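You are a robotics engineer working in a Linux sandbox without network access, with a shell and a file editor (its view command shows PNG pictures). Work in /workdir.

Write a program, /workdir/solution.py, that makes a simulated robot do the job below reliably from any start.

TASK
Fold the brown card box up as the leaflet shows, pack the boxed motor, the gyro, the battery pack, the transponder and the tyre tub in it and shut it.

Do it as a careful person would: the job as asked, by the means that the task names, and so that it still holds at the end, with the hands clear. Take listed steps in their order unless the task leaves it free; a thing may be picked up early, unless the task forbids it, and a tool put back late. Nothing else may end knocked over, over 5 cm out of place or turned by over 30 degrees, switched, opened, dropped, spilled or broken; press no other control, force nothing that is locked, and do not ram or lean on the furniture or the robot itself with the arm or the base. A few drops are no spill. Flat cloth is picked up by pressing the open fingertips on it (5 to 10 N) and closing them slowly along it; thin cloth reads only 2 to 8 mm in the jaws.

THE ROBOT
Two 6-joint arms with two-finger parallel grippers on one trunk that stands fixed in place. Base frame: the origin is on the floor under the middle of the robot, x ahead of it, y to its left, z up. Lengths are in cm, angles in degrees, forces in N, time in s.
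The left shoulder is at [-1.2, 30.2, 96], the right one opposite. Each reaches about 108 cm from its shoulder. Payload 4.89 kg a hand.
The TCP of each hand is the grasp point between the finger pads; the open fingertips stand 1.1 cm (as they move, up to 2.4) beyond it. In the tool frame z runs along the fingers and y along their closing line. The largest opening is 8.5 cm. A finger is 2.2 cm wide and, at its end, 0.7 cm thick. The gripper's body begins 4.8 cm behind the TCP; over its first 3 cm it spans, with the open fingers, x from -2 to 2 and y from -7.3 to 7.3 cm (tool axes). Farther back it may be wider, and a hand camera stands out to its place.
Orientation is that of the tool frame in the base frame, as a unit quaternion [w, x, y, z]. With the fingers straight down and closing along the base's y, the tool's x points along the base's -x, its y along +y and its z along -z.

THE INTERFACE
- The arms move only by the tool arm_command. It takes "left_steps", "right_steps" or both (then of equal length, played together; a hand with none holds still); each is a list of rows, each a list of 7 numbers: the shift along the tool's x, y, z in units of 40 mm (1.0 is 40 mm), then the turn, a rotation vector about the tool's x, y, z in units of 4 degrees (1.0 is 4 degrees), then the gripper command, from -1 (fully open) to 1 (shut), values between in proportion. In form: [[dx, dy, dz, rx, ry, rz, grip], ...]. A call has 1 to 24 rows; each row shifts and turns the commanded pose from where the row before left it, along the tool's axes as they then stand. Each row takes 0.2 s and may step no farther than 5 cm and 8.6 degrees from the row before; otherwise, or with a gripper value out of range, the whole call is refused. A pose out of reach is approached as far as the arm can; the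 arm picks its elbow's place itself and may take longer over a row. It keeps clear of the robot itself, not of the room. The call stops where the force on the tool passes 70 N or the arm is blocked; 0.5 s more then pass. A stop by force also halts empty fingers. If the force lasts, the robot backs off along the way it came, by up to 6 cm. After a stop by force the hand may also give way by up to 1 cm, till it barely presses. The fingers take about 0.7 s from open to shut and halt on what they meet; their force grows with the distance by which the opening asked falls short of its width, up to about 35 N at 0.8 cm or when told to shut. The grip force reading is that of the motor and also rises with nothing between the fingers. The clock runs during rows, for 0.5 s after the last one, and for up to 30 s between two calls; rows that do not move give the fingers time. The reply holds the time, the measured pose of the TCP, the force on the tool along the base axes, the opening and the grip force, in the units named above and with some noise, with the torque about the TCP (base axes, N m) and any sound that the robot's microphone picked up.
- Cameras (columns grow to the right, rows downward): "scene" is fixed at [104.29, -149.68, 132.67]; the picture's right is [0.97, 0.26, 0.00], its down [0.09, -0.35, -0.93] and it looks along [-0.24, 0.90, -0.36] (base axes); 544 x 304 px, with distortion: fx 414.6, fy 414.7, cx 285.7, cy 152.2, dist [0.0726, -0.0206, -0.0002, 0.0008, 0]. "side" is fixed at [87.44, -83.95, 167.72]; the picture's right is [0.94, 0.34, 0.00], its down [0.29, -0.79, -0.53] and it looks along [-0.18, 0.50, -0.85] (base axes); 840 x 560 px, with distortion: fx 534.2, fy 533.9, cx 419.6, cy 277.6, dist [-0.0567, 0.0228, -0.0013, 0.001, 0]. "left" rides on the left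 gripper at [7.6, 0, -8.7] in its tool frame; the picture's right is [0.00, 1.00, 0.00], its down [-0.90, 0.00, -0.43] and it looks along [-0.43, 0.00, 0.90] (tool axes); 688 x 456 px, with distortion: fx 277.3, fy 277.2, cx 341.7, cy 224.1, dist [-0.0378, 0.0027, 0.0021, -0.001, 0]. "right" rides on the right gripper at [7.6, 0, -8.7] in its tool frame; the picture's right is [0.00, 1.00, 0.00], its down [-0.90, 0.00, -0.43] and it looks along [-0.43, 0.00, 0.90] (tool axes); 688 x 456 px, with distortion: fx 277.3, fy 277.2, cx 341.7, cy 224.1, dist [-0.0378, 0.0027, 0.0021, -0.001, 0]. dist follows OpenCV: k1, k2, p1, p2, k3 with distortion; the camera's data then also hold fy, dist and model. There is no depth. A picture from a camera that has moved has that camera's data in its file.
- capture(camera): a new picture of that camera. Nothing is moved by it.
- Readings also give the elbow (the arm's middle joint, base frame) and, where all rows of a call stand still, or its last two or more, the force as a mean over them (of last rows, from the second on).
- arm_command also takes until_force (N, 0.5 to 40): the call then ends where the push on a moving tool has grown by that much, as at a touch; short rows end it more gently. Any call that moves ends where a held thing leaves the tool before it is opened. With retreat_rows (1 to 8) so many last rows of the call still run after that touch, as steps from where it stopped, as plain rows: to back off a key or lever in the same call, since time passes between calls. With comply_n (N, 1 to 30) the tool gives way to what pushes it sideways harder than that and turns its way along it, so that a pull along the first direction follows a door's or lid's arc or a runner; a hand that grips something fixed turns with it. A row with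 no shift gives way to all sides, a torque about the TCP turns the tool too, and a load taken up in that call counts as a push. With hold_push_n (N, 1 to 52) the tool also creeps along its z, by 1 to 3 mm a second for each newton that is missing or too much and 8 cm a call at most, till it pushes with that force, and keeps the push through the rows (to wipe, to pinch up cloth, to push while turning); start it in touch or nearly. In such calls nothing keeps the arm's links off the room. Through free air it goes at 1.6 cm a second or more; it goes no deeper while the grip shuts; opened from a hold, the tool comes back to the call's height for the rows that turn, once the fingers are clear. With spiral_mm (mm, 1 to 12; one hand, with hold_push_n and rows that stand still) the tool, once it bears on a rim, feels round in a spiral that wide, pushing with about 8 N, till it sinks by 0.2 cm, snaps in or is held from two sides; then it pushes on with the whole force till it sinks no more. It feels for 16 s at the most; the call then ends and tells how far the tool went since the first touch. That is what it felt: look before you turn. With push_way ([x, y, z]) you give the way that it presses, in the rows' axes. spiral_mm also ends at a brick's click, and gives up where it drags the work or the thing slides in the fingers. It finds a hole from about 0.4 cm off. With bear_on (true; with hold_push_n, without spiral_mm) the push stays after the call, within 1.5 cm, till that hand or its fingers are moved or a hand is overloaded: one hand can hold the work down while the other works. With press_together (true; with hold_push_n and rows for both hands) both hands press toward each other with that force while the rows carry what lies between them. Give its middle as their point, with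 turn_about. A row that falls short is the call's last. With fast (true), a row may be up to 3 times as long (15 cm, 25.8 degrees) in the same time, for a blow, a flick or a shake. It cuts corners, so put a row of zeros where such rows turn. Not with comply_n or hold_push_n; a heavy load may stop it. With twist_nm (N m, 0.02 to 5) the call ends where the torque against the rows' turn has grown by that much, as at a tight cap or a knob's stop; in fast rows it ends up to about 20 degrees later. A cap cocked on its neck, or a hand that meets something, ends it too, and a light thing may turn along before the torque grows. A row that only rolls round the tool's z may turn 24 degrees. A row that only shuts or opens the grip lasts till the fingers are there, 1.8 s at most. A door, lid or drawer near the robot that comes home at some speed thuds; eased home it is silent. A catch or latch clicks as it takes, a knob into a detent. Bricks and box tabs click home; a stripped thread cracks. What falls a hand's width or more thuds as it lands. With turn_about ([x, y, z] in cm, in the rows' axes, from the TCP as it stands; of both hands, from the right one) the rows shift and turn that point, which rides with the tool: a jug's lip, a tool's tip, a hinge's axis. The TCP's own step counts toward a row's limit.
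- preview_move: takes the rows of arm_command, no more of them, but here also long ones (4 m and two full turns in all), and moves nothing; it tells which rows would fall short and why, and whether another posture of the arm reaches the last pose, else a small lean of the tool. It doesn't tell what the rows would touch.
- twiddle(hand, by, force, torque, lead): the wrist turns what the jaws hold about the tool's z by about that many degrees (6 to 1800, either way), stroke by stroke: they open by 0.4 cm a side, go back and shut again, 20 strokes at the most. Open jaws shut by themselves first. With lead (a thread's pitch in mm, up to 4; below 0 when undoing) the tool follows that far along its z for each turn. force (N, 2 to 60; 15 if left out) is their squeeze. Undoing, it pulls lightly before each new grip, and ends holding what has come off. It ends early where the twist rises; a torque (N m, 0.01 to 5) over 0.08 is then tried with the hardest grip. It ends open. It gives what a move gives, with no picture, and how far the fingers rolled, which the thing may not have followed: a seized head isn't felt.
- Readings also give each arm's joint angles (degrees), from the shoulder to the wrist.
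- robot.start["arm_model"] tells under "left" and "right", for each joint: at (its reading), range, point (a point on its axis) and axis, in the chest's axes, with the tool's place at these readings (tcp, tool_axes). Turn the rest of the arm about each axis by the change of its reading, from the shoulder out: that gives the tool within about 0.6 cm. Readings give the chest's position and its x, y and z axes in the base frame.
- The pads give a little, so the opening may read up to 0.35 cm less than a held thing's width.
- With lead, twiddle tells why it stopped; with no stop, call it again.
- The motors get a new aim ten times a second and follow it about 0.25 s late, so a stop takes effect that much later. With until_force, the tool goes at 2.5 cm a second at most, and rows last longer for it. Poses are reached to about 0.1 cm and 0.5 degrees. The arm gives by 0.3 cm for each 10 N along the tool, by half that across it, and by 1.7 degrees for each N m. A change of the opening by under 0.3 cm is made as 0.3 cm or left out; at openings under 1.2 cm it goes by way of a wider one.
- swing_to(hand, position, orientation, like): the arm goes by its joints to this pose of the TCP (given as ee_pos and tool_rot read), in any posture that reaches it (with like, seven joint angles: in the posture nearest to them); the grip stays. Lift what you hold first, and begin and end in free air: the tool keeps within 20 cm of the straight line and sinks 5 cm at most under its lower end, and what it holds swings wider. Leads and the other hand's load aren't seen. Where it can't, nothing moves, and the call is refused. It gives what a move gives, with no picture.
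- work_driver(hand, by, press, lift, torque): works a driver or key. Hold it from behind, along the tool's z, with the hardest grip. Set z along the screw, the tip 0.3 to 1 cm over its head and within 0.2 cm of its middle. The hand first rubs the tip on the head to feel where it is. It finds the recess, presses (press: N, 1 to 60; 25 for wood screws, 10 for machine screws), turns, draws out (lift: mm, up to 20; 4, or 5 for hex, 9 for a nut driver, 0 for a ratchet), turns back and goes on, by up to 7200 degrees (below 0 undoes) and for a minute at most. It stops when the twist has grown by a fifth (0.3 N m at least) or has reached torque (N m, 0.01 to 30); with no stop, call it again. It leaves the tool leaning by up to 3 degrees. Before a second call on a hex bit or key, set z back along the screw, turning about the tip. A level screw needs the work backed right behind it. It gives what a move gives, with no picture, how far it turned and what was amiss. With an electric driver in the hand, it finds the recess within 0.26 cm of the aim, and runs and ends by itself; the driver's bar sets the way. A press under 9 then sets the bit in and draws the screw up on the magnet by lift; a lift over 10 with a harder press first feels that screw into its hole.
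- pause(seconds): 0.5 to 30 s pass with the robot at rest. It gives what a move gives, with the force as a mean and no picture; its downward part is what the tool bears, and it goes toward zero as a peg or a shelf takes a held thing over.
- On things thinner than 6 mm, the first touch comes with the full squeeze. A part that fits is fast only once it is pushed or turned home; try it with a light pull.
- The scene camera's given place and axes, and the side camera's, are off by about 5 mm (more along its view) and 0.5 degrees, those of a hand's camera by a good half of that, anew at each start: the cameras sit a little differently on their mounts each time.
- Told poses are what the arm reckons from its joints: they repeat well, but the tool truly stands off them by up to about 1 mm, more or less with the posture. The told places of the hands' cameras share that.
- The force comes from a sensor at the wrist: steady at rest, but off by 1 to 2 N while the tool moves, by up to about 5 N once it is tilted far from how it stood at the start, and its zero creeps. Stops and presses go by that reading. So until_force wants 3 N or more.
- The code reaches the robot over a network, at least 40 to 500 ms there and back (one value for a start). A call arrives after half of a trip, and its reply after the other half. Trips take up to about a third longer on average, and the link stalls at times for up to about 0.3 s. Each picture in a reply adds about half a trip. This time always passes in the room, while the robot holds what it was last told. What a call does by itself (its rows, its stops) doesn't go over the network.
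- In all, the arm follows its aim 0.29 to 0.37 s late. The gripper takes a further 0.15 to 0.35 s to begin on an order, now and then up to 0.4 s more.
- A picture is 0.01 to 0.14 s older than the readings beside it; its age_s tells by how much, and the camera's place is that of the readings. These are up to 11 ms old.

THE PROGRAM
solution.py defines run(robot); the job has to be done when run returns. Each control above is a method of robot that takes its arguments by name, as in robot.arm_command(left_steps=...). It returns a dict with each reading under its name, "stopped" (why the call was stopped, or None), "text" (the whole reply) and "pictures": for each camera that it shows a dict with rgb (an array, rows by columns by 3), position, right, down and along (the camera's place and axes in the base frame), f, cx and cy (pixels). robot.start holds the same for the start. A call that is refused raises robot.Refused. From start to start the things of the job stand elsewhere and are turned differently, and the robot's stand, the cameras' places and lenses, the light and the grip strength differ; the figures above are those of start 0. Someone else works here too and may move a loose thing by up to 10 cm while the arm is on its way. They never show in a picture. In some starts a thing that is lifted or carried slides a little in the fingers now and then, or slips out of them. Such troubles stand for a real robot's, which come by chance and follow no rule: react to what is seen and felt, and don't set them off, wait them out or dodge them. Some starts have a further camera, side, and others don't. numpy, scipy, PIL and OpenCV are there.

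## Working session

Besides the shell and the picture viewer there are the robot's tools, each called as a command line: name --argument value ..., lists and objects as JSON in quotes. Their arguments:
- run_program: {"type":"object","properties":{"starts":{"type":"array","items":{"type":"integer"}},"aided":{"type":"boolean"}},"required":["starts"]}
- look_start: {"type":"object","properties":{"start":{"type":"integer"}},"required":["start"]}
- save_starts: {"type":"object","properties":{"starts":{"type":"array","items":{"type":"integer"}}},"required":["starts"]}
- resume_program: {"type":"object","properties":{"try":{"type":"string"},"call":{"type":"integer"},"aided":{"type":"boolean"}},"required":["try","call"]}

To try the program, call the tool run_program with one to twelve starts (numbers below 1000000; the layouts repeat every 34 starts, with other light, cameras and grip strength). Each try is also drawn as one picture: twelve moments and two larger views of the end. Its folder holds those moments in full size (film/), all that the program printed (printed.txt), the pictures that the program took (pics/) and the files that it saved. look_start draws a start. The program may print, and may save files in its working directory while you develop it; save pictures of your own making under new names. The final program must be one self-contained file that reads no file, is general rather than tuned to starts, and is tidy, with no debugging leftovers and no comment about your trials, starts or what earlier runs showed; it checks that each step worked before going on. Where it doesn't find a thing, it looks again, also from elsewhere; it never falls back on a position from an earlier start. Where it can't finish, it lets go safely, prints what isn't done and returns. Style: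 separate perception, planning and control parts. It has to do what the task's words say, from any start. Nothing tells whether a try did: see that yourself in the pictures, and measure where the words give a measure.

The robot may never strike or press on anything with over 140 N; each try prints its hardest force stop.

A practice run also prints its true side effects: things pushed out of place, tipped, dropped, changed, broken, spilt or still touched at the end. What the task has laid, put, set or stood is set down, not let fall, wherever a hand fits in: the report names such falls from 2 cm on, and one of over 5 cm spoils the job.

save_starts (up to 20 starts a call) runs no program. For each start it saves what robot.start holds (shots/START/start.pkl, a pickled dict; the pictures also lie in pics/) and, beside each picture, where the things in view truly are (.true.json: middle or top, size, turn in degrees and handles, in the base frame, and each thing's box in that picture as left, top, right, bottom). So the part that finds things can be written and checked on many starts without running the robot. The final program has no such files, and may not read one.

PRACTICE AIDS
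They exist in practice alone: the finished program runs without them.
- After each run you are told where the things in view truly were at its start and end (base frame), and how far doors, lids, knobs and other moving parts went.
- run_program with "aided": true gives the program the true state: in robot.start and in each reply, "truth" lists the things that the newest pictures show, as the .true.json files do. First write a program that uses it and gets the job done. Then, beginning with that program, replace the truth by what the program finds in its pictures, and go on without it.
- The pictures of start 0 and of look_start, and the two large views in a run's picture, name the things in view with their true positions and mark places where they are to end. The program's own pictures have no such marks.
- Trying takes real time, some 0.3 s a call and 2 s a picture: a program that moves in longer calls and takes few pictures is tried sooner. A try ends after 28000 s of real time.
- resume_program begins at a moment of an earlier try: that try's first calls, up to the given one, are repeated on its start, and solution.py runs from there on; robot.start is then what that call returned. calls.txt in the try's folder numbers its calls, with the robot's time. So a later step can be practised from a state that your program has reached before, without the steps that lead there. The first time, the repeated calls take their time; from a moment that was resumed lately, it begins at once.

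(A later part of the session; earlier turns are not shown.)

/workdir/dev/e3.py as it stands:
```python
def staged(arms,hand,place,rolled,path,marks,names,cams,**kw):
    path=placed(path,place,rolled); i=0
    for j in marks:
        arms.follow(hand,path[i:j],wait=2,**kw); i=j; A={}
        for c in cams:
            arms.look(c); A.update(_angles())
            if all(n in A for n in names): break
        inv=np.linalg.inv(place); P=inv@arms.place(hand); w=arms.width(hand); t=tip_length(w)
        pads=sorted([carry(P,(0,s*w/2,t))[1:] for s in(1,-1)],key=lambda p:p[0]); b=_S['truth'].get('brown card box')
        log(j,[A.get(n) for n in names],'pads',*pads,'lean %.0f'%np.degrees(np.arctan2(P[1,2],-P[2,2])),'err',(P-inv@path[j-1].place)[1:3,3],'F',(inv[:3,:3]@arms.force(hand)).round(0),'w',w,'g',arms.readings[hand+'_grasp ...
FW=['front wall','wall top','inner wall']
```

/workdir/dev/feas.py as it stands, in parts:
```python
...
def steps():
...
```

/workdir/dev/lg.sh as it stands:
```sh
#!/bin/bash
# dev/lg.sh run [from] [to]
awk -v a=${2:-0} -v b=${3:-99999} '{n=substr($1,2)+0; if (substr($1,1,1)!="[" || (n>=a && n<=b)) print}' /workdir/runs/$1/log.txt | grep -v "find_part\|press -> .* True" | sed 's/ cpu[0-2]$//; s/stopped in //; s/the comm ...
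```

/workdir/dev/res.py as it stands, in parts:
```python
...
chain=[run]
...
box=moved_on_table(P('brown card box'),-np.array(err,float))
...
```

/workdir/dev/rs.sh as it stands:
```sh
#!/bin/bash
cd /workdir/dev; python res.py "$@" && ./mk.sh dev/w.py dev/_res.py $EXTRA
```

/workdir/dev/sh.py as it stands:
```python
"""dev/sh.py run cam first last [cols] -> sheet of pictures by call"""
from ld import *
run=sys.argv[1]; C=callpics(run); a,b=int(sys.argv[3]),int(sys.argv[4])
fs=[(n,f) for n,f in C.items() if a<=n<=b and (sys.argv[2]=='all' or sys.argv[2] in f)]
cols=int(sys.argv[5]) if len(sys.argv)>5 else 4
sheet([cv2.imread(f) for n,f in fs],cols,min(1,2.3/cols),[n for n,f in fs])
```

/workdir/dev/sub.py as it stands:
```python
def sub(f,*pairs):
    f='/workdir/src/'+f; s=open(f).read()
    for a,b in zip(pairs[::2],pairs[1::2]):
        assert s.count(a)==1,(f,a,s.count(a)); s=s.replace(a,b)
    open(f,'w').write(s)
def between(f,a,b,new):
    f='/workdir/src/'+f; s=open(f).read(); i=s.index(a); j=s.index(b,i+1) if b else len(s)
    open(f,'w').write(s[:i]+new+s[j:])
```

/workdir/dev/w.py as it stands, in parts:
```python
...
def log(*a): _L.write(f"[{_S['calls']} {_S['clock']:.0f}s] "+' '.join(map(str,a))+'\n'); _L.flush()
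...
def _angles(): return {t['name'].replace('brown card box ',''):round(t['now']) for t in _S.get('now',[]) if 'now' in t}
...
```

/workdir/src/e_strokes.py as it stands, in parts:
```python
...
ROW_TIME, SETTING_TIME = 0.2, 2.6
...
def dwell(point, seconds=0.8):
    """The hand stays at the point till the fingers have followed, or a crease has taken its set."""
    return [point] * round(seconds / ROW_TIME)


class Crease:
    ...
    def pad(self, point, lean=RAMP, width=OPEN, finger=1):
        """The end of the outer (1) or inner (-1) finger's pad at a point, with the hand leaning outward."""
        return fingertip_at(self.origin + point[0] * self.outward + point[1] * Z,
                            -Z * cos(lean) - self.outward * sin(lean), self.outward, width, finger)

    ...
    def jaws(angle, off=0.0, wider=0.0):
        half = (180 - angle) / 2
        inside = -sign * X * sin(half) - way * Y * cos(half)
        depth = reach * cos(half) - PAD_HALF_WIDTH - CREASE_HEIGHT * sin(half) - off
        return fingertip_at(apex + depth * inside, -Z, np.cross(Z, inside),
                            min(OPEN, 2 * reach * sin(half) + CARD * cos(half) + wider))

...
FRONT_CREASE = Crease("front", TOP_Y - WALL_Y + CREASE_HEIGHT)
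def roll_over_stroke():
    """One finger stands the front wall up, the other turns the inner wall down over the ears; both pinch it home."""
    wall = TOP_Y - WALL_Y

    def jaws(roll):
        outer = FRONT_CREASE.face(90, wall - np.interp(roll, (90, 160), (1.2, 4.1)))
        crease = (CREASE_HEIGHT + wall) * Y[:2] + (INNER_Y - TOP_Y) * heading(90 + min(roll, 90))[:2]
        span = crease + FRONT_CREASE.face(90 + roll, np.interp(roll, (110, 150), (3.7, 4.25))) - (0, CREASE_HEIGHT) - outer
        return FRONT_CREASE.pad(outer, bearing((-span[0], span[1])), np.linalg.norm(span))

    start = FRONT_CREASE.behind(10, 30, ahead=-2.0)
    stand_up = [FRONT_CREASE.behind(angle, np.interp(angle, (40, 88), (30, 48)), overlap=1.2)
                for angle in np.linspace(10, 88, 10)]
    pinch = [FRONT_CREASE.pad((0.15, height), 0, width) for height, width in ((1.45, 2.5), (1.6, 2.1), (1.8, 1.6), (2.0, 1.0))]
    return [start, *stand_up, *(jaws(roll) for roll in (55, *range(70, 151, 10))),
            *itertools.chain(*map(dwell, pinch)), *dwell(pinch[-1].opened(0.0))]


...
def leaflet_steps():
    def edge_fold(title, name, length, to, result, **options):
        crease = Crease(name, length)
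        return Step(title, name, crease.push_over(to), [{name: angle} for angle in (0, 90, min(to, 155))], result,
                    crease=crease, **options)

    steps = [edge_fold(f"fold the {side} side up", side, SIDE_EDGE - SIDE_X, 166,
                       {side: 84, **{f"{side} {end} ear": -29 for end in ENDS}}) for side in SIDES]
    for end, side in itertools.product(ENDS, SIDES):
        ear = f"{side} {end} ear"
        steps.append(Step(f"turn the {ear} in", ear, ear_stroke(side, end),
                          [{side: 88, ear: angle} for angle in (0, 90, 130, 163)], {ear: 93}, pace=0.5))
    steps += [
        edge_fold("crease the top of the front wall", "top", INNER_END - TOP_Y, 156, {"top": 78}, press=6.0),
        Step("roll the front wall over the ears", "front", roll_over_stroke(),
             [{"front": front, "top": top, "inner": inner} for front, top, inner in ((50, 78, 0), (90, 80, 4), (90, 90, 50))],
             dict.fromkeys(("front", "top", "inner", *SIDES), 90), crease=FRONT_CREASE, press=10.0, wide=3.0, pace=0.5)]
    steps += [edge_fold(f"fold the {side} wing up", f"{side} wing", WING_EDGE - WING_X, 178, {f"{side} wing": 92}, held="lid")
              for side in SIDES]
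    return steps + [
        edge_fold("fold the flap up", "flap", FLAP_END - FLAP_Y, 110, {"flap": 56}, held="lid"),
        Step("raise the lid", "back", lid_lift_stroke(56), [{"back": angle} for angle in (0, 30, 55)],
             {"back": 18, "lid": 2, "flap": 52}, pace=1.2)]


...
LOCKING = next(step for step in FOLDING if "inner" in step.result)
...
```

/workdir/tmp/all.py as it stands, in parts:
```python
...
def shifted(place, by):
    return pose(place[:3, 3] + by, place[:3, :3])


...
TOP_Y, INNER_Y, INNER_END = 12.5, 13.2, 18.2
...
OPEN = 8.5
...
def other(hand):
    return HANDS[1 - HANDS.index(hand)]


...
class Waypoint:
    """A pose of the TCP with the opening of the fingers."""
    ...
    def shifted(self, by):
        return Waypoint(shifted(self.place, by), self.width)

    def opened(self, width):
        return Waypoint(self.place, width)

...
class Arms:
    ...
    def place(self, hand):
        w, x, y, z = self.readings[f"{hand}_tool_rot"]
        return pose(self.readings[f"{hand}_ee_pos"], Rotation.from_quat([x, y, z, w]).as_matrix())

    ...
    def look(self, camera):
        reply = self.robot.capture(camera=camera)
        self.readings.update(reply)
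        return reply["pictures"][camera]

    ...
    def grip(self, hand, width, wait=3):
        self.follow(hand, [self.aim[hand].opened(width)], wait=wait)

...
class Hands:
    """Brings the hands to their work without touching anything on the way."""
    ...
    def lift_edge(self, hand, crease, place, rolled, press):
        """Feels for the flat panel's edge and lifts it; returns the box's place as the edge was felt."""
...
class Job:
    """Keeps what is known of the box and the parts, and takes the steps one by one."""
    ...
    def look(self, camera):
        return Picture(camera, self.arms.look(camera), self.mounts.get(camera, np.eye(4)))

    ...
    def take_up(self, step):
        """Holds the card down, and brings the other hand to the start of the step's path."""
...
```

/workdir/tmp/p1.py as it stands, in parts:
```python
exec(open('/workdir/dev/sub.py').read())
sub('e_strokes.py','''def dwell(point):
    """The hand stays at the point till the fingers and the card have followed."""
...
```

```bash
cd /workdir; python - <<'P'
exec(open('/workdir/dev/sub.py').read())
sub('e_strokes.py','''[FRONT_CREASE.pad((0.15, height), 0, width) for height, width in ((1.45, 2.5), (1.6, 2.1), (1.8, 1.6), (2.0, 1.0))]''',
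'''[FRONT_CREASE.pad((0.15, height), lean, width)
             for height, lean, width in ((1.35, 2, 2.5), (1.4, 5, 2.1), (1.45, 7, 1.6), (1.5, 7, 1.0))]''',
'INNER_END - TOP_Y, 156, {"top": 78}','INNER_END - TOP_Y, 110, {"top": 58}','wide=3.0','wide=4.2',
'((50, 78, 0), (90, 80, 4), (90, 90, 50))','((0, 58, 0), (50, 58, 0), (90, 80, 4), (90, 90, 50))')
P
cat > dev/e4.py <<'P'
_f0=Job.fold
def _lock(s):
    step=s.steps[0]
    if step is not LOCKING: return _f0(s)
    team=s.take_up(step); arms=s.arms; place=s.hands.lift_edge(team.hand,step.crease,s.box.place,team.rolled,step.press)
    staged(arms,team.hand,place,team.rolled,step.stroke,[1,6,11,13,17,21,25,29,33,37,41],FW,[other(team.hand),team.hand],step=.5,angle=3)
    arms.grip(team.hand,3.); arms.look(other(team.hand)); log(_angles()); raise SystemExit
Job.fold=_lock
P
EXTRA="dev/e3.py dev/e4.py" dev/rs.sh 044_start4 188 6 "(0,0,0)"
```

```text
(no output)
```

resume_program --try "044_start4" --call 188 --aided true

```text
start 4: the program ran to its end; ended at 705 s after 70 calls; force stops 0; side effects: parcel is still touched; parcel inner is still touched; picture: runs/050_start4/film.png
truly, at the start (base frame, cm): brown card box middle [75.1, 33.1, 74.1], turned 99.0 degrees; boxed motor middle [94.5, 22.4, 75.2], turned 107.0 degrees; brown card box inside top [74.9, 33.1, 74.3], turned 99.0 degrees; gyro middle [104.6, 30.8, 75.0], turned -155.0 degrees; battery pack middle [108.6, 56.4, 75.2], turned -29.0 degrees; transponder middle [36.6, 42.4, 75.0], turned 0.0 degrees; tyre tub middle [35.2, 32.6, 75.1], turned -156.0 degrees; brown card box right lid wing middle [53.9, 41.2, 74.1], turned to 0.0 degrees (shut 90.0, open 0.0); brown card box lid flap middle [47.0, 28.9, 74.1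], turned to 0.0 degrees (shut 90.0, open 0.0); card box leaflet middle [70.0, 57.0, 88.5], turned 0.0 degrees; brown card box right back ear middle [63.5, 43.7, 74.1], turned to 0.0 degrees (shut 90.0, open 0.0); brown card box lid middle [55.9, 30.3, 74.1], turned to 0.0 degrees (shut 90.0, open 0.0); brown card box left lid wing middle [57.2, 19.2, 74.1], turned to 0.0 degrees (shut 90.0, open 0.0); brown card box left back ear middle [67.1, 19.6, 74.1], turned to 0.0 degrees (shut 90.0, open 0.0); brown card box back wall middle [65.2, 31.7, 74.1], turned to -0.0 degrees (shut 90.0, open 0.0)
truly, at the end (base frame, cm): brown card box middle [64.5, 23.2, 74.1], turned 98.0 degrees; boxed motor middle [94.5, 22.4, 75.2], turned 107.0 degrees; brown card box inside top [64.3, 23.2, 74.3], turned 98.0 degrees; gyro middle [104.6, 30.8, 75.0], turned -155.0 degrees; battery pack middle [108.6, 56.4, 75.2], turned -29.0 degrees; transponder middle [36.6, 42.4, 75.0], turned 0.0 degrees; tyre tub middle [29.0, 34.2, 75.1], turned -156.0 degrees; brown card box wall top middle [73.1, 24.4, 79.4], turned to 12.4 degrees (shut 90.0, open 0.0); brown card box inner wall middle [73.1, 24.5, 82.3], turned to 1.4 degrees (shut 90.0, open 0.0); brown card box front wall middle [72.4, 24.4, 76.6], turned to 75.5 degrees (shut 90.0, open 0.0); brown card box back wall middle [54.6, 21.8, 74.1], turned to 0.2 degrees (shut 90.0, open 0.0); brown card box left back ear middle [58.6, 15.2, 77.0], turned to 92.8 degrees (shut 90.0, open 0.0); brown card box left front ear middle [72.3, 17.2, 77.0], turned to 93.2 degrees (shut 90.0, open 0.0); brown card box right front ear middle [70.3, 31.1, 77.0], turned to 93.0 degrees (shut 90.0, open 0.0); brown card box right back ear middle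 [56.6, 29.2, 77.0], turned to 92.9 degrees (shut 90.0, open 0.0); brown card box left side middle [65.9, 13.4, 76.7], turned to 83.3 degrees (shut 90.0, open 0.0)
truly, parts that move: brown card box right lid wing turns from 90 (shut) to 0 (open) degrees: 0 at the start, 0 to 0.1 on the way, 0.1 at the end; brown card box lid flap turns from 90 (shut) to 0 (open) degrees: 0 at the start, 0 to 0 on the way, 0 at the end; brown card box right back ear turns from 90 (shut) to 0 (open) degrees: 0 at the start, 0 to 93 on the way, 92.9 at the end; brown card box lid turns from 90 (shut) to 0 (open) degrees: 0 at the start, 0 to 0 on the way, -0 at the end; brown card box left lid wing turns from 90 (shut) to 0 (open) degrees: 0 at the start, 0 to 0 on the way, 0 at the end; brown card box left back ear turns from 90 (shut) to 0 (open) degrees: 0 at the start, 0 to 92.9 on the way, 92.8 at the end; brown card box back wall turns from 90 (shut) to 0 (open) degrees: -0 at the start, -0 to 0.2 on the way, 0.2 at the end; brown card box left side turns from 90 (shut) to 0 (open) degrees: 84.1 at the start, 83.3 to 84.1 on the way, 83.3 at the end
```

```bash
cd /workdir; dev/lg.sh 050_start4
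```

```text
[188 0s] take_up ======== crease the top of the front wall
[191 563s] check_place -> right boxerr [ 0. -0.] 0.0
[198 579s] check_place -> left boxerr [ 0.1  -0.01] 0.0
[200 583s] take_up -> left rolled False hold [0.   4.79 2.74] lean 32
[207 598s] lift_edge -> felt [-0.    0.11]
[215 625s] fold_angle -> top 50.0 n1 truth {left front ear: 93, left side: 84, left back ear: 93, inner wall: 1, right front ear: 93, front wall: 1, wall top: 51, right side: 85, right back ear: 93}
[215 625s] check_fold -> boxerr [-0.05  0.1 ] -0.0
[215 625s] take_up ======== roll the front wall over the ears
[218 635s] check_place -> right boxerr [-0.05  0.1 ] -0.0
[224 648s] check_place -> left boxerr [-0.05  0.1 ] -0.0
[226 652s] take_up -> left rolled False hold [-1.12  4.15  2.95] lean 32
[234 669s] lift_edge -> felt [0.   0.23]
[236 672s] 1 [8, 48, 1] pads [-13.76   0.29] [-6.41  4.61] lean 30 err [ 0.13 -0.34] F [ 1. -1.  1.] w 8.52 g 0.3 box [-0.05 -0.14]
[238 676s] 6 [44, 34, -1] pads [-10.7    2.71] [-3.39  7.16] lean 31 err [-0.23 -0.03] F [ -1. -10.   4.] w 8.56 g 0.7 box [-0.05 -0.14]
[240 680s] 11 [84, -25, -4] pads [-7.96  4.12] [-2.22 10.46] lean 48 err [-0.22 -0.07] F [-1. -6.  5.] w 8.56 g 0.5 box [-0.05 -0.14]
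[242 683s] 13 [91, -6, -1] pads [-7.5   3.69] [-3.28  6.59] lean 35 err [ 0.02 -0.35] F [ 1. -4. -2.] w 5.12 g 1.8 box [-0.05 -0.14]
[244 686s] 17 [90, 1, -1] pads [-7.62  3.58] [-3.22  4.48] lean 12 err [-0.05  0.35] F [ 2. -2. 13.] w 4.49 g 1.1 box [-0.05 -0.14]
[246 689s] 21 [84, 14, 1] pads [-8.14  3.44] [-4.9   3.44] lean 0 err [-0.46  1.82] F [ 2. -5. 42.] w 3.24 g 4.7 box [-0.05 -0.14]
[248 691s] 25 [81, 13, 1] pads [-8.36  3.39] [-5.6   3.41] lean 0 err [-0.61  1.99] F [ 4. -7. 44.] w 2.76 g 4.7 box [-0.05 -0.14]
[249 693s] FORCE {left: ([ 8.,  2., 46.])}
[250 693s] 29 [80, 9, 1] pads [-8.36  3.39] [-6.04  3.54] lean 4 err [-0.63  1.97] F [ 1. -8. 46.] w 2.33 g 4.1 box [-0.05 -0.14]
[252 696s] 33 [81, 4, 0] pads [-8.28  3.38] [-6.56  3.55] lean 6 err [-0.61  1.92] F [ 2. -9. 44.] w 1.73 g 2.3 box [-0.05 -0.14]
[254 698s] 37 [92, -16, -5] pads [-8.2   3.19] [-6.89  3.34] lean 7 err [-0.48  1.7 ] F [ 1. -7. 42.] w 1.32 g 8.8 box [-0.05 -0.14]
[256 701s] 41 [88, -7, -2] pads [-7.76  3.4 ] [-7.37  3.44] lean 7 err [-0.49  1.85] F [ 2. -6. 44.] w 0.4 g 12.7 box [-0.05 -0.14]
[257 704s] grip -> left 3.0 got 3.0
[258 704s] {wall top: 12, inner wall: 1, front wall: 76, back wall: 0, left back ear: 93, left front ear: 93, right front ear: 93, right back ear: 93, left side: 83}
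```

```bash
cd /workdir; python dev/sh.py 050_start4 all 236 246 3
```

```text
(no output)
```

View /workdir/tmp/m.png

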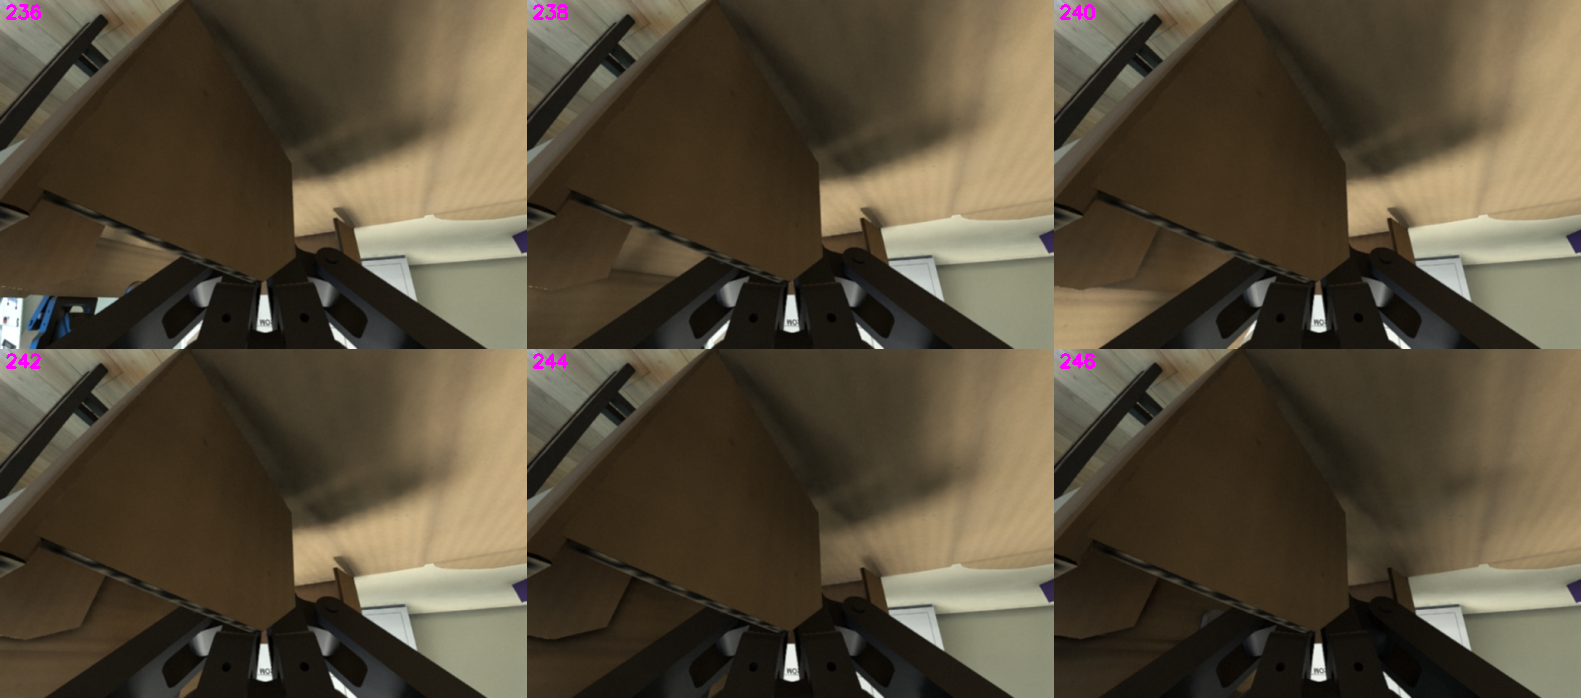

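```bash
cd /workdir; python - <<'P'
exec(open('/workdir/dev/sub.py').read())
sub('e_strokes.py','''[FRONT_CREASE.pad((0.15, height), lean, width)
             for height, lean, width in ((1.35, 2, 2.5), (1.4, 5, 2.1), (1.45, 7, 1.6), (1.5, 7, 1.0))]''',
'''[FRONT_CREASE.pad((out, height), lean, width)
             for out, height, lean, width in ((0.15, 1.35, 2, 2.5), (0.25, 1.4, 5, 2.1), (0.35, 1.45, 7, 1.6), (0.35, 1.5, 7, 1.0))]''',
'INNER_END - TOP_Y, 110, {"top": 58}','INNER_END - TOP_Y, 156, {"top": 81}','wide=4.2','wide=3.0',
'((0, 58, 0), (50, 58, 0), (90, 80, 4), (90, 90, 50))','((50, 81, 0), (90, 80, 4), (90, 90, 50))')
P
cat > dev/e4.py <<'P'
def _go(s):
    arms=s.arms; arms.aim['left'].width=OPEN; path=roll_over_stroke(); n=len(path)
    arms.aim['right']=Waypoint(shifted(arms.place('right'),-1.25*Z),0.)
    staged(arms,'left',s.box.place,False,path,[21,25,29,33,37,41],FW,['right','left'],step=.5,angle=3)
    arms.grip('left',3.); arms.look('right'); log(_angles())
Job.do_all=_go; Hands.withdraw=lambda s:None
P
EXTRA="dev/e3.py dev/e4.py" dev/rs.sh 046_start4 235 7 "(-0.12,-0.11,0)"
```

```text
(no output)
```

resume_program --try "046_start4" --call 235 --aided true

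```text
start 4: the program ran to its end; ended at 700 s after 16 calls; force stops 0; side effects: parcel is still touched; parcel inner is still touched; picture: runs/051_start4/film.png
truly, at the start (base frame, cm): brown card box middle [75.1, 33.1, 74.1], turned 99.0 degrees; boxed motor middle [94.5, 22.4, 75.2], turned 107.0 degrees; brown card box inside top [74.9, 33.1, 74.3], turned 99.0 degrees; gyro middle [104.6, 30.8, 75.0], turned -155.0 degrees; battery pack middle [108.6, 56.4, 75.2], turned -29.0 degrees; transponder middle [36.6, 42.4, 75.0], turned 0.0 degrees; tyre tub middle [35.2, 32.6, 75.1], turned -156.0 degrees; brown card box right lid wing middle [53.9, 41.2, 74.1], turned to 0.0 degrees (shut 90.0, open 0.0); brown card box lid flap middle [47.0, 28.9, 74.1], turned to 0.0 degrees (shut 90.0, open 0.0); card box leaflet middle [70.0, 57.0, 88.5], turned 0.0 degrees; brown card box right back ear middle [63.5, 43.7, 74.1], turned to 0.0 degrees (shut 90.0, open 0.0); brown card box lid middle [55.9, 30.3, 74.1], turned to 0.0 degrees (shut 90.0, open 0.0); brown card box left lid wing middle [57.2, 19.2, 74.1], turned to 0.0 degrees (shut 90.0, open 0.0); brown card box left back ear middle [67.1, 19.6, 74.1], turned to 0.0 degrees (shut 90.0, open 0.0); brown card box back wall middle [65.2, 31.7, 74.1], turned to -0.0 degrees (shut 90.0, open 0.0)
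truly, at the end (base frame, cm): brown card box middle [64.8, 23.3, 74.1], turned 98.0 degrees; boxed motor middle [94.5, 22.4, 75.2], turned 107.0 degrees; brown card box inside top [64.6, 23.3, 74.3], turned 98.0 degrees; gyro middle [104.6, 30.8, 75.0], turned -155.0 degrees; battery pack middle [108.6, 56.4, 75.2], turned -29.0 degrees; tyre tub middle [29.0, 34.2, 75.1], turned -156.0 degrees; brown card box front wall middle [72.2, 24.4, 76.7], turned to 88.7 degrees (shut 90.0, open 0.0); brown card box inner wall middle [70.4, 24.1, 77.0], turned to 56.3 degrees (shut 90.0, open 0.0); brown card box wall top middle [71.9, 24.3, 79.2], turned to 97.1 degrees (shut 90.0, open 0.0); brown card box back wall middle [54.9, 22.0, 74.1], turned to 0.2 degrees (shut 90.0, open 0.0); brown card box right front ear middle [70.9, 30.9, 76.7], turned to 89.6 degrees (shut 90.0, open 0.0); brown card box left front ear middle [72.8, 17.7, 76.6], turned to 89.6 degrees (shut 90.0, open 0.0); brown card box right back ear middle [57.0, 29.1, 76.7], turned to 92.9 degrees (shut 90.0, open 0.0); brown card box left back ear middle [58.9, 15.7, 76.6], turned to 92.8 degrees (shut 90.0, open 0.0); brown card box right side middle [63.5, 32.9, 76.7], turned to 90.6 degrees (shut 90.0, open 0.0); brown card box left side middle [66.1, 13.8, 76.7], turned to 91.2 degrees (shut 90.0, open 0.0)
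truly, parts that move: brown card box right lid wing turns from 90 (shut) to 0 (open) degrees: 0 at the start, 0 to 0 on the way, 0 at the end; brown card box lid flap turns from 90 (shut) to 0 (open) degrees: 0 at the start, 0 to 0 on the way, 0 at the end; brown card box right back ear turns from 90 (shut) to 0 (open) degrees: 0 at the start, 0 to 93 on the way, 92.9 at the end; brown card box lid turns from 90 (shut) to 0 (open) degrees: 0 at the start, 0 to 0 on the way, 0 at the end; brown card box left lid wing turns from 90 (shut) to 0 (open) degrees: 0 at the start, 0 to 0 on the way, 0 at the end; brown card box left back ear turns from 90 (shut) to 0 (open) degrees: 0 at the start, 0 to 92.8 on the way, 92.8 at the end; brown card box back wall turns from 90 (shut) to 0 (open) degrees: -0 at the start, -0 to 0.2 on the way, 0.2 at the end; brown card box inner wall turns from 90 (shut) to 0 (open) degrees: -1 at the start, -1 to 68.1 on the way, 56.3 at the end
[251] The box is folded, packed and shut.
```

```bash
cd /workdir; dev/lg.sh 051_start4
```

```text
[239 685s] 21 [90, 99, 46] pads [-7.6   1.75] [-4.43  1.85] lean 2 err [-0.03  0.19] F [0. 2. 5.] w 3.17 g 2.2 box [-0.01 -0.02]
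[241 687s] 25 [90, 99, 55] pads [-7.55  1.47] [-4.96  1.56] lean 2 err [0.04 0.12] F [-1.  1.  3.] w 2.59 g 3.6 box [-0.01 -0.02]
[243 690s] 29 [89, 98, 61] pads [-7.62  1.29] [-5.3  1.5] lean 5 err [ 0.14 -0.1 ] F [-1.  4.  1.] w 2.33 g 7.7 box [-0.01 -0.02]
[245 692s] 33 [89, 96, 64] pads [-7.69  1.27] [-5.48  1.56] lean 7 err [ 0.35 -0.16] F [-0. 10.  0.] w 2.23 g 23.0 box [-0.03 -0.22]
[247 694s] 37 [89, 94, 67] pads [-7.85  1.29] [-5.66  1.59] lean 8 err [ 0.46 -0.16] F [-1. 15.  1.] w 2.21 g 22.3 box [-0.05 -0.32]
[249 696s] 41 [89, 93, 68] pads [-7.88  1.27] [-5.74  1.58] lean 8 err [ 0.4  -0.17] F [-0. 14.  1.] w 2.16 g 21.8 box [-0.05 -0.32]
[250 699s] grip -> left 3.0 got 3.12
[251 699s] {front wall: 89, inner wall: 56, wall top: 97, back wall: 0, right front ear: 90, left front ear: 90, right back ear: 93, left back ear: 93, right side: 91}
[251 699s] PRINT The box is folded, packed and shut.
[251 699s] END cpu 0.846737838
```

```bash
cd /workdir; python - <<'P'
exec(open('/workdir/dev/sub.py').read())
between('e_strokes.py','    pinch = [','BACK_CREASE = ','''    pinch = [FRONT_CREASE.pad((out, height), lean, width) for out, height, lean, width in (
        (0.35, 1.6, 0, 4.5), (0.35, 0.42, 0, 4.5), (0.15, 0.42, 0, 3.3), (0.15, 0.42, 0, 2.5), (0.15, 0.45, 3, 2.1),
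        (0.2, 0.55, 5, 1.6), (0.2, 0.65, 5, 1.0))]
    return [start, *stand_up, *(jaws(roll) for roll in (55, *range(70, 151, 10))), *dwell(jaws(160), SETTING_TIME),
            *itertools.chain(*map(dwell, pinch)), *dwell(pinch[-1].opened(0.0))]


''')
P
sed -i 's/\[21,25,29,33,37,41\]/[34,38,42,46,50,54,58,62,66]/' dev/e4.py
EXTRA="dev/e3.py dev/e4.py" dev/rs.sh 046_start4 235 7 "(-0.12,-0.11,0)"
```

```text
(no output)
```

resume_program --try "046_start4" --call 235 --aided true

```text
start 4: the program ran to its end; ended at 714 s after 22 calls; force stops 0; side effects: parcel is still touched; picture: runs/052_start4/film.png
truly, at the start (base frame, cm): brown card box middle [75.1, 33.1, 74.1], turned 99.0 degrees; boxed motor middle [94.5, 22.4, 75.2], turned 107.0 degrees; brown card box inside top [74.9, 33.1, 74.3], turned 99.0 degrees; gyro middle [104.6, 30.8, 75.0], turned -155.0 degrees; battery pack middle [108.6, 56.4, 75.2], turned -29.0 degrees; transponder middle [36.6, 42.4, 75.0], turned 0.0 degrees; tyre tub middle [35.2, 32.6, 75.1], turned -156.0 degrees; brown card box right lid wing middle [53.9, 41.2, 74.1], turned to 0.0 degrees (shut 90.0, open 0.0); brown card box lid flap middle [47.0, 28.9, 74.1], turned to 0.0 degrees (shut 90.0, open 0.0); card box leaflet middle [70.0, 57.0, 88.5], turned 0.0 degrees; brown card box right back ear middle [63.5, 43.7, 74.1], turned to 0.0 degrees (shut 90.0, open 0.0); brown card box lid middle [55.9, 30.3, 74.1], turned to 0.0 degrees (shut 90.0, open 0.0); brown card box left lid wing middle [57.2, 19.2, 74.1], turned to 0.0 degrees (shut 90.0, open 0.0); brown card box left back ear middle [67.1, 19.6, 74.1], turned to 0.0 degrees (shut 90.0, open 0.0); brown card box back wall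 middle [65.2, 31.7, 74.1], turned to -0.0 degrees (shut 90.0, open 0.0)
truly, at the end (base frame, cm): brown card box middle [64.8, 23.3, 74.1], turned 98.0 degrees; boxed motor middle [94.5, 22.4, 75.2], turned 107.0 degrees; brown card box inside top [64.6, 23.3, 74.3], turned 98.0 degrees; gyro middle [104.6, 30.8, 75.0], turned -155.0 degrees; battery pack middle [108.6, 56.4, 75.2], turned -29.0 degrees; tyre tub middle [29.0, 34.2, 75.1], turned -156.0 degrees; brown card box inner wall middle [71.3, 24.2, 77.0], turned to 105.8 degrees (shut 90.0, open 0.0); brown card box front wall middle [72.1, 24.4, 76.7], turned to 89.5 degrees (shut 90.0, open 0.0); brown card box wall top middle [71.8, 24.3, 79.4], turned to 70.1 degrees (shut 90.0, open 0.0); brown card box back wall middle [54.9, 22.0, 74.1], turned to 0.1 degrees (shut 90.0, open 0.0); brown card box right front ear middle [70.8, 31.0, 76.7], turned to 89.6 degrees (shut 90.0, open 0.0); brown card box left front ear middle [72.7, 17.6, 76.7], turned to 89.6 degrees (shut 90.0, open 0.0); brown card box right back ear middle [57.0, 29.1, 76.7], turned to 92.9 degrees (shut 90.0, open 0.0); brown card box left back ear middle [58.8, 15.6, 76.7], turned to 92.8 degrees (shut 90.0, open 0.0); brown card box right side middle [63.4, 32.9, 76.7], turned to 90.0 degrees (shut 90.0, open 0.0); brown card box left side middle [66.1, 13.8, 76.7], turned to 89.9 degrees (shut 90.0, open 0.0)
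truly, parts that move: brown card box right lid wing turns from 90 (shut) to 0 (open) degrees: 0 at the start, 0 to 0 on the way, 0 at the end; brown card box lid flap turns from 90 (shut) to 0 (open) degrees: 0 at the start, 0 to 0 on the way, 0 at the end; brown card box right back ear turns from 90 (shut) to 0 (open) degrees: 0 at the start, 0 to 93 on the way, 92.9 at the end; brown card box lid turns from 90 (shut) to 0 (open) degrees: 0 at the start, 0 to 0 on the way, 0 at the end; brown card box left lid wing turns from 90 (shut) to 0 (open) degrees: 0 at the start, 0 to 0 on the way, 0 at the end; brown card box left back ear turns from 90 (shut) to 0 (open) degrees: 0 at the start, 0 to 92.8 on the way, 92.8 at the end; brown card box back wall turns from 90 (shut) to 0 (open) degrees: -0 at the start, -0 to 0.9 on the way, 0.1 at the end; brown card box inner wall turns from 90 (shut) to 0 (open) degrees: -1 at the start, -1 to 105.8 on the way, 105.8 at the end
[257] The box is folded, packed and shut.
```

```bash
cd /workdir; dev/lg.sh 052_start4
```

```text
[239 688s] 34 [90, 99, 57] pads [-7.62  1.3 ] [-5.07  1.46] lean 4 err [-0.02  0.14] F [-0.  3.  4.] w 2.56 g 2.3 box [-0.01 -0.02]
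[241 690s] 38 [90, 97, 38] pads [-7.83  1.68] [-3.27  1.68] lean 0 err [-0.05  0.07] F [-1.  1.  1.] w 4.56 g 0.7 box [-0.01 -0.02]
[243 693s] 42 [88, 96, 38] pads [-7.8   0.43] [-3.24  0.43] lean 0 err [-0.02 -0.  ] F [-0.  1.  1.] w 4.56 g 1.1 box [-0.01 -0.02]
[245 696s] 46 [88, 97, 52] pads [-7.64  0.36] [-4.2   0.36] lean 0 err [-0.02 -0.08] F [ 0. -0. -1.] w 3.44 g 4.1 box [-0.02 -0.12]
[247 698s] 50 [89, 97, 62] pads [-7.64  0.34] [-4.96  0.35] lean 0 err [-0.01 -0.09] F [-0.  2. -6.] w 2.68 g 5.8 box [-0.02 -0.12]
[249 701s] 54 [89, 93, 68] pads [-7.7   0.32] [-5.14  0.46] lean 3 err [ 0.08 -0.14] F [-0.  8. -7.] w 2.56 g 14.3 box [-0.02 -0.12]
[251 704s] 58 [89, 84, 81] pads [-7.77  0.47] [-5.57  0.68] lean 6 err [ 0.11 -0.07] F [ 1.  6. -6.] w 2.21 g 19.3 box [-0.03 -0.22]
[253 707s] 62 [89, 72, 100] pads [-7.8   0.57] [-6.25  0.72] lean 6 err [ 0.06 -0.06] F [ 1.  6. -5.] w 1.56 g 16.9 box [-0.05 -0.32]
[255 709s] 66 [89, 72, 102] pads [-7.79  0.58] [-6.32  0.72] lean 5 err [ 0.03 -0.05] F [ 1.  6. -5.] w 1.48 g 15.6 box [-0.05 -0.32]
[256 714s] grip -> left 3.0 got 3.0
[257 714s] {inner wall: 106, front wall: 90, wall top: 70, back wall: 0, right front ear: 90, left front ear: 90, right back ear: 93, left back ear: 93, right side: 90}
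[257 714s] PRINT The box is folded, packed and shut.
[257 714s] END cpu 0.890772935
```

```bash
cd /workdir; python - <<'P'
exec(open('/workdir/dev/sub.py').read())
sub('e_strokes.py','''(0.15, 0.45, 3, 2.1),
        (0.2, 0.55, 5, 1.6), (0.2, 0.65, 5, 1.0))]''','''(0.2, 0.5, 3, 2.0),
        (0.3, 0.7, 4, 1.3), (0.3, 0.8, 3, 0.0), (0.2, 0.8, 0, 0.0))]''','*map(dwell, pinch)), *dwell(pinch[-1].opened(0.0))]','*map(dwell, pinch))]')
P
sed -i 's/\[34,38,42,46,50,54,58,62,66\]/[50,54,58,62,66]/' dev/e4.py
EXTRA="dev/e3.py dev/e4.py" dev/rs.sh 046_start4 235 7 "(-0.12,-0.11,0)"
```

```text
(no output)
```

resume_program --try "046_start4" --call 235 --aided true

```text
start 4: the program ran to its end; ended at 711 s after 17 calls; force stops 0; side effects: parcel is still touched; picture: runs/053_start4/film.png
truly, at the start (base frame, cm): brown card box middle [75.1, 33.1, 74.1], turned 99.0 degrees; boxed motor middle [94.5, 22.4, 75.2], turned 107.0 degrees; brown card box inside top [74.9, 33.1, 74.3], turned 99.0 degrees; gyro middle [104.6, 30.8, 75.0], turned -155.0 degrees; battery pack middle [108.6, 56.4, 75.2], turned -29.0 degrees; transponder middle [36.6, 42.4, 75.0], turned 0.0 degrees; tyre tub middle [35.2, 32.6, 75.1], turned -156.0 degrees; brown card box right lid wing middle [53.9, 41.2, 74.1], turned to 0.0 degrees (shut 90.0, open 0.0); brown card box lid flap middle [47.0, 28.9, 74.1], turned to 0.0 degrees (shut 90.0, open 0.0); card box leaflet middle [70.0, 57.0, 88.5], turned 0.0 degrees; brown card box right back ear middle [63.5, 43.7, 74.1], turned to 0.0 degrees (shut 90.0, open 0.0); brown card box lid middle [55.9, 30.3, 74.1], turned to 0.0 degrees (shut 90.0, open 0.0); brown card box left lid wing middle [57.2, 19.2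, 74.1], turned to 0.0 degrees (shut 90.0, open 0.0); brown card box left back ear middle [67.1, 19.6, 74.1], turned to 0.0 degrees (shut 90.0, open 0.0); brown card box back wall middle [65.2, 31.7, 74.1], turned to -0.0 degrees (shut 90.0, open 0.0)
truly, at the end (base frame, cm): brown card box middle [64.9, 23.3, 74.1], turned 98.0 degrees; boxed motor middle [94.5, 22.4, 75.2], turned 107.0 degrees; brown card box inside top [64.7, 23.3, 74.3], turned 98.0 degrees; gyro middle [104.6, 30.8, 75.0], turned -155.0 degrees; battery pack middle [108.6, 56.4, 75.2], turned -29.0 degrees; tyre tub middle [29.0, 34.2, 75.1], turned -156.0 degrees; brown card box inner wall middle [71.6, 24.2, 76.8], turned to 95.8 degrees (shut 90.0, open 0.0); brown card box front wall middle [72.3, 24.3, 76.7], turned to 89.5 degrees (shut 90.0, open 0.0); brown card box wall top middle [71.9, 24.3, 79.3], turned to 83.4 degrees (shut 90.0, open 0.0); brown card box back wall middle [55.0, 22.0, 74.1], turned to 0.1 degrees (shut 90.0, open 0.0); brown card box right front ear middle [71.0, 31.0, 76.7], turned to 89.6 degrees (shut 90.0, open 0.0); brown card box left front ear middle [72.8, 17.6, 76.7], turned to 89.6 degrees (shut 90.0, open 0.0); brown card box right back ear middle [57.1, 29.2, 76.7], turned to 92.9 degrees (shut 90.0, open 0.0); brown card box left back ear middle [58.9, 15.7, 76.7], turned to 92.8 degrees (shut 90.0, open 0.0); brown card box right side middle [63.6, 32.9, 76.7], turned to 89.7 degrees (shut 90.0, open 0.0); brown card box left side middle [66.2, 13.8, 76.7], turned to 89.5 degrees (shut 90.0, open 0.0)
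truly, parts that move: brown card box right lid wing turns from 90 (shut) to 0 (open) degrees: 0 at the start, 0 to 0 on the way, 0 at the end; brown card box lid flap turns from 90 (shut) to 0 (open) degrees: 0 at the start, 0 to 0 on the way, 0 at the end; brown card box right back ear turns from 90 (shut) to 0 (open) degrees: 0 at the start, 0 to 93 on the way, 92.9 at the end; brown card box lid turns from 90 (shut) to 0 (open) degrees: 0 at the start, 0 to 0 on the way, 0 at the end; brown card box left lid wing turns from 90 (shut) to 0 (open) degrees: 0 at the start, 0 to 0 on the way, 0 at the end; brown card box left back ear turns from 90 (shut) to 0 (open) degrees: 0 at the start, 0 to 92.8 on the way, 92.8 at the end; brown card box back wall turns from 90 (shut) to 0 (open) degrees: -0 at the start, -0 to 1 on the way, 0.1 at the end; brown card box inner wall turns from 90 (shut) to 0 (open) degrees: -1 at the start, -1 to 109 on the way, 95.8 at the end
[252] The box is folded, packed and shut.
```

```bash
cd /workdir; dev/lg.sh 053_start4
```

```text
[238 685s] STOP row 8 (left hand): the held thing left the tool; {left: ([-0.,  0.,  2.])}
[242 696s] 50 [89, 97, 62] pads [-7.6   0.38] [-4.92  0.38] lean 0 err [ 0.04 -0.05] F [ 2. -1. -5.] w 2.68 g 5.7 box [-0.01 -0.02]
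[244 698s] 54 [89, 88, 75] pads [-7.65  0.34] [-5.26  0.48] lean 3 err [ 0.13 -0.17] F [ 1.  3. -5.] w 2.4 g 12.6 box [-0.02 -0.12]
[246 701s] 58 [89, 78, 90] pads [-7.76  0.52] [-5.85  0.67] lean 4 err [ 0.23 -0.16] F [-0.  7. -5.] w 1.92 g 20.1 box [-0.03 -0.22]
[248 704s] 62 [90, 70, 108] pads [-7.99  0.55] [-6.87  0.6 ] lean 3 err [ 0.29 -0.2 ] F [ 0.  8. -7.] w 1.12 g 22.4 box [-0.06 -0.42]
[250 706s] 66 [90, 71, 109] pads [-7.98  0.62] [-7.06  0.61] lean -0 err [ 0.09 -0.16] F [-0.  3. -6.] w 0.92 g 17.3 box [-0.06 -0.42]
[251 711s] TXT heard: click, click
[251 711s] grip -> left 3.0 got 3.04
[252 711s] {inner wall: 96, front wall: 90, wall top: 83, back wall: 0, right front ear: 90, left front ear: 90, right back ear: 93, left back ear: 93, right side: 90}
[252 711s] PRINT The box is folded, packed and shut.
[252 711s] END cpu 0.766000526
```

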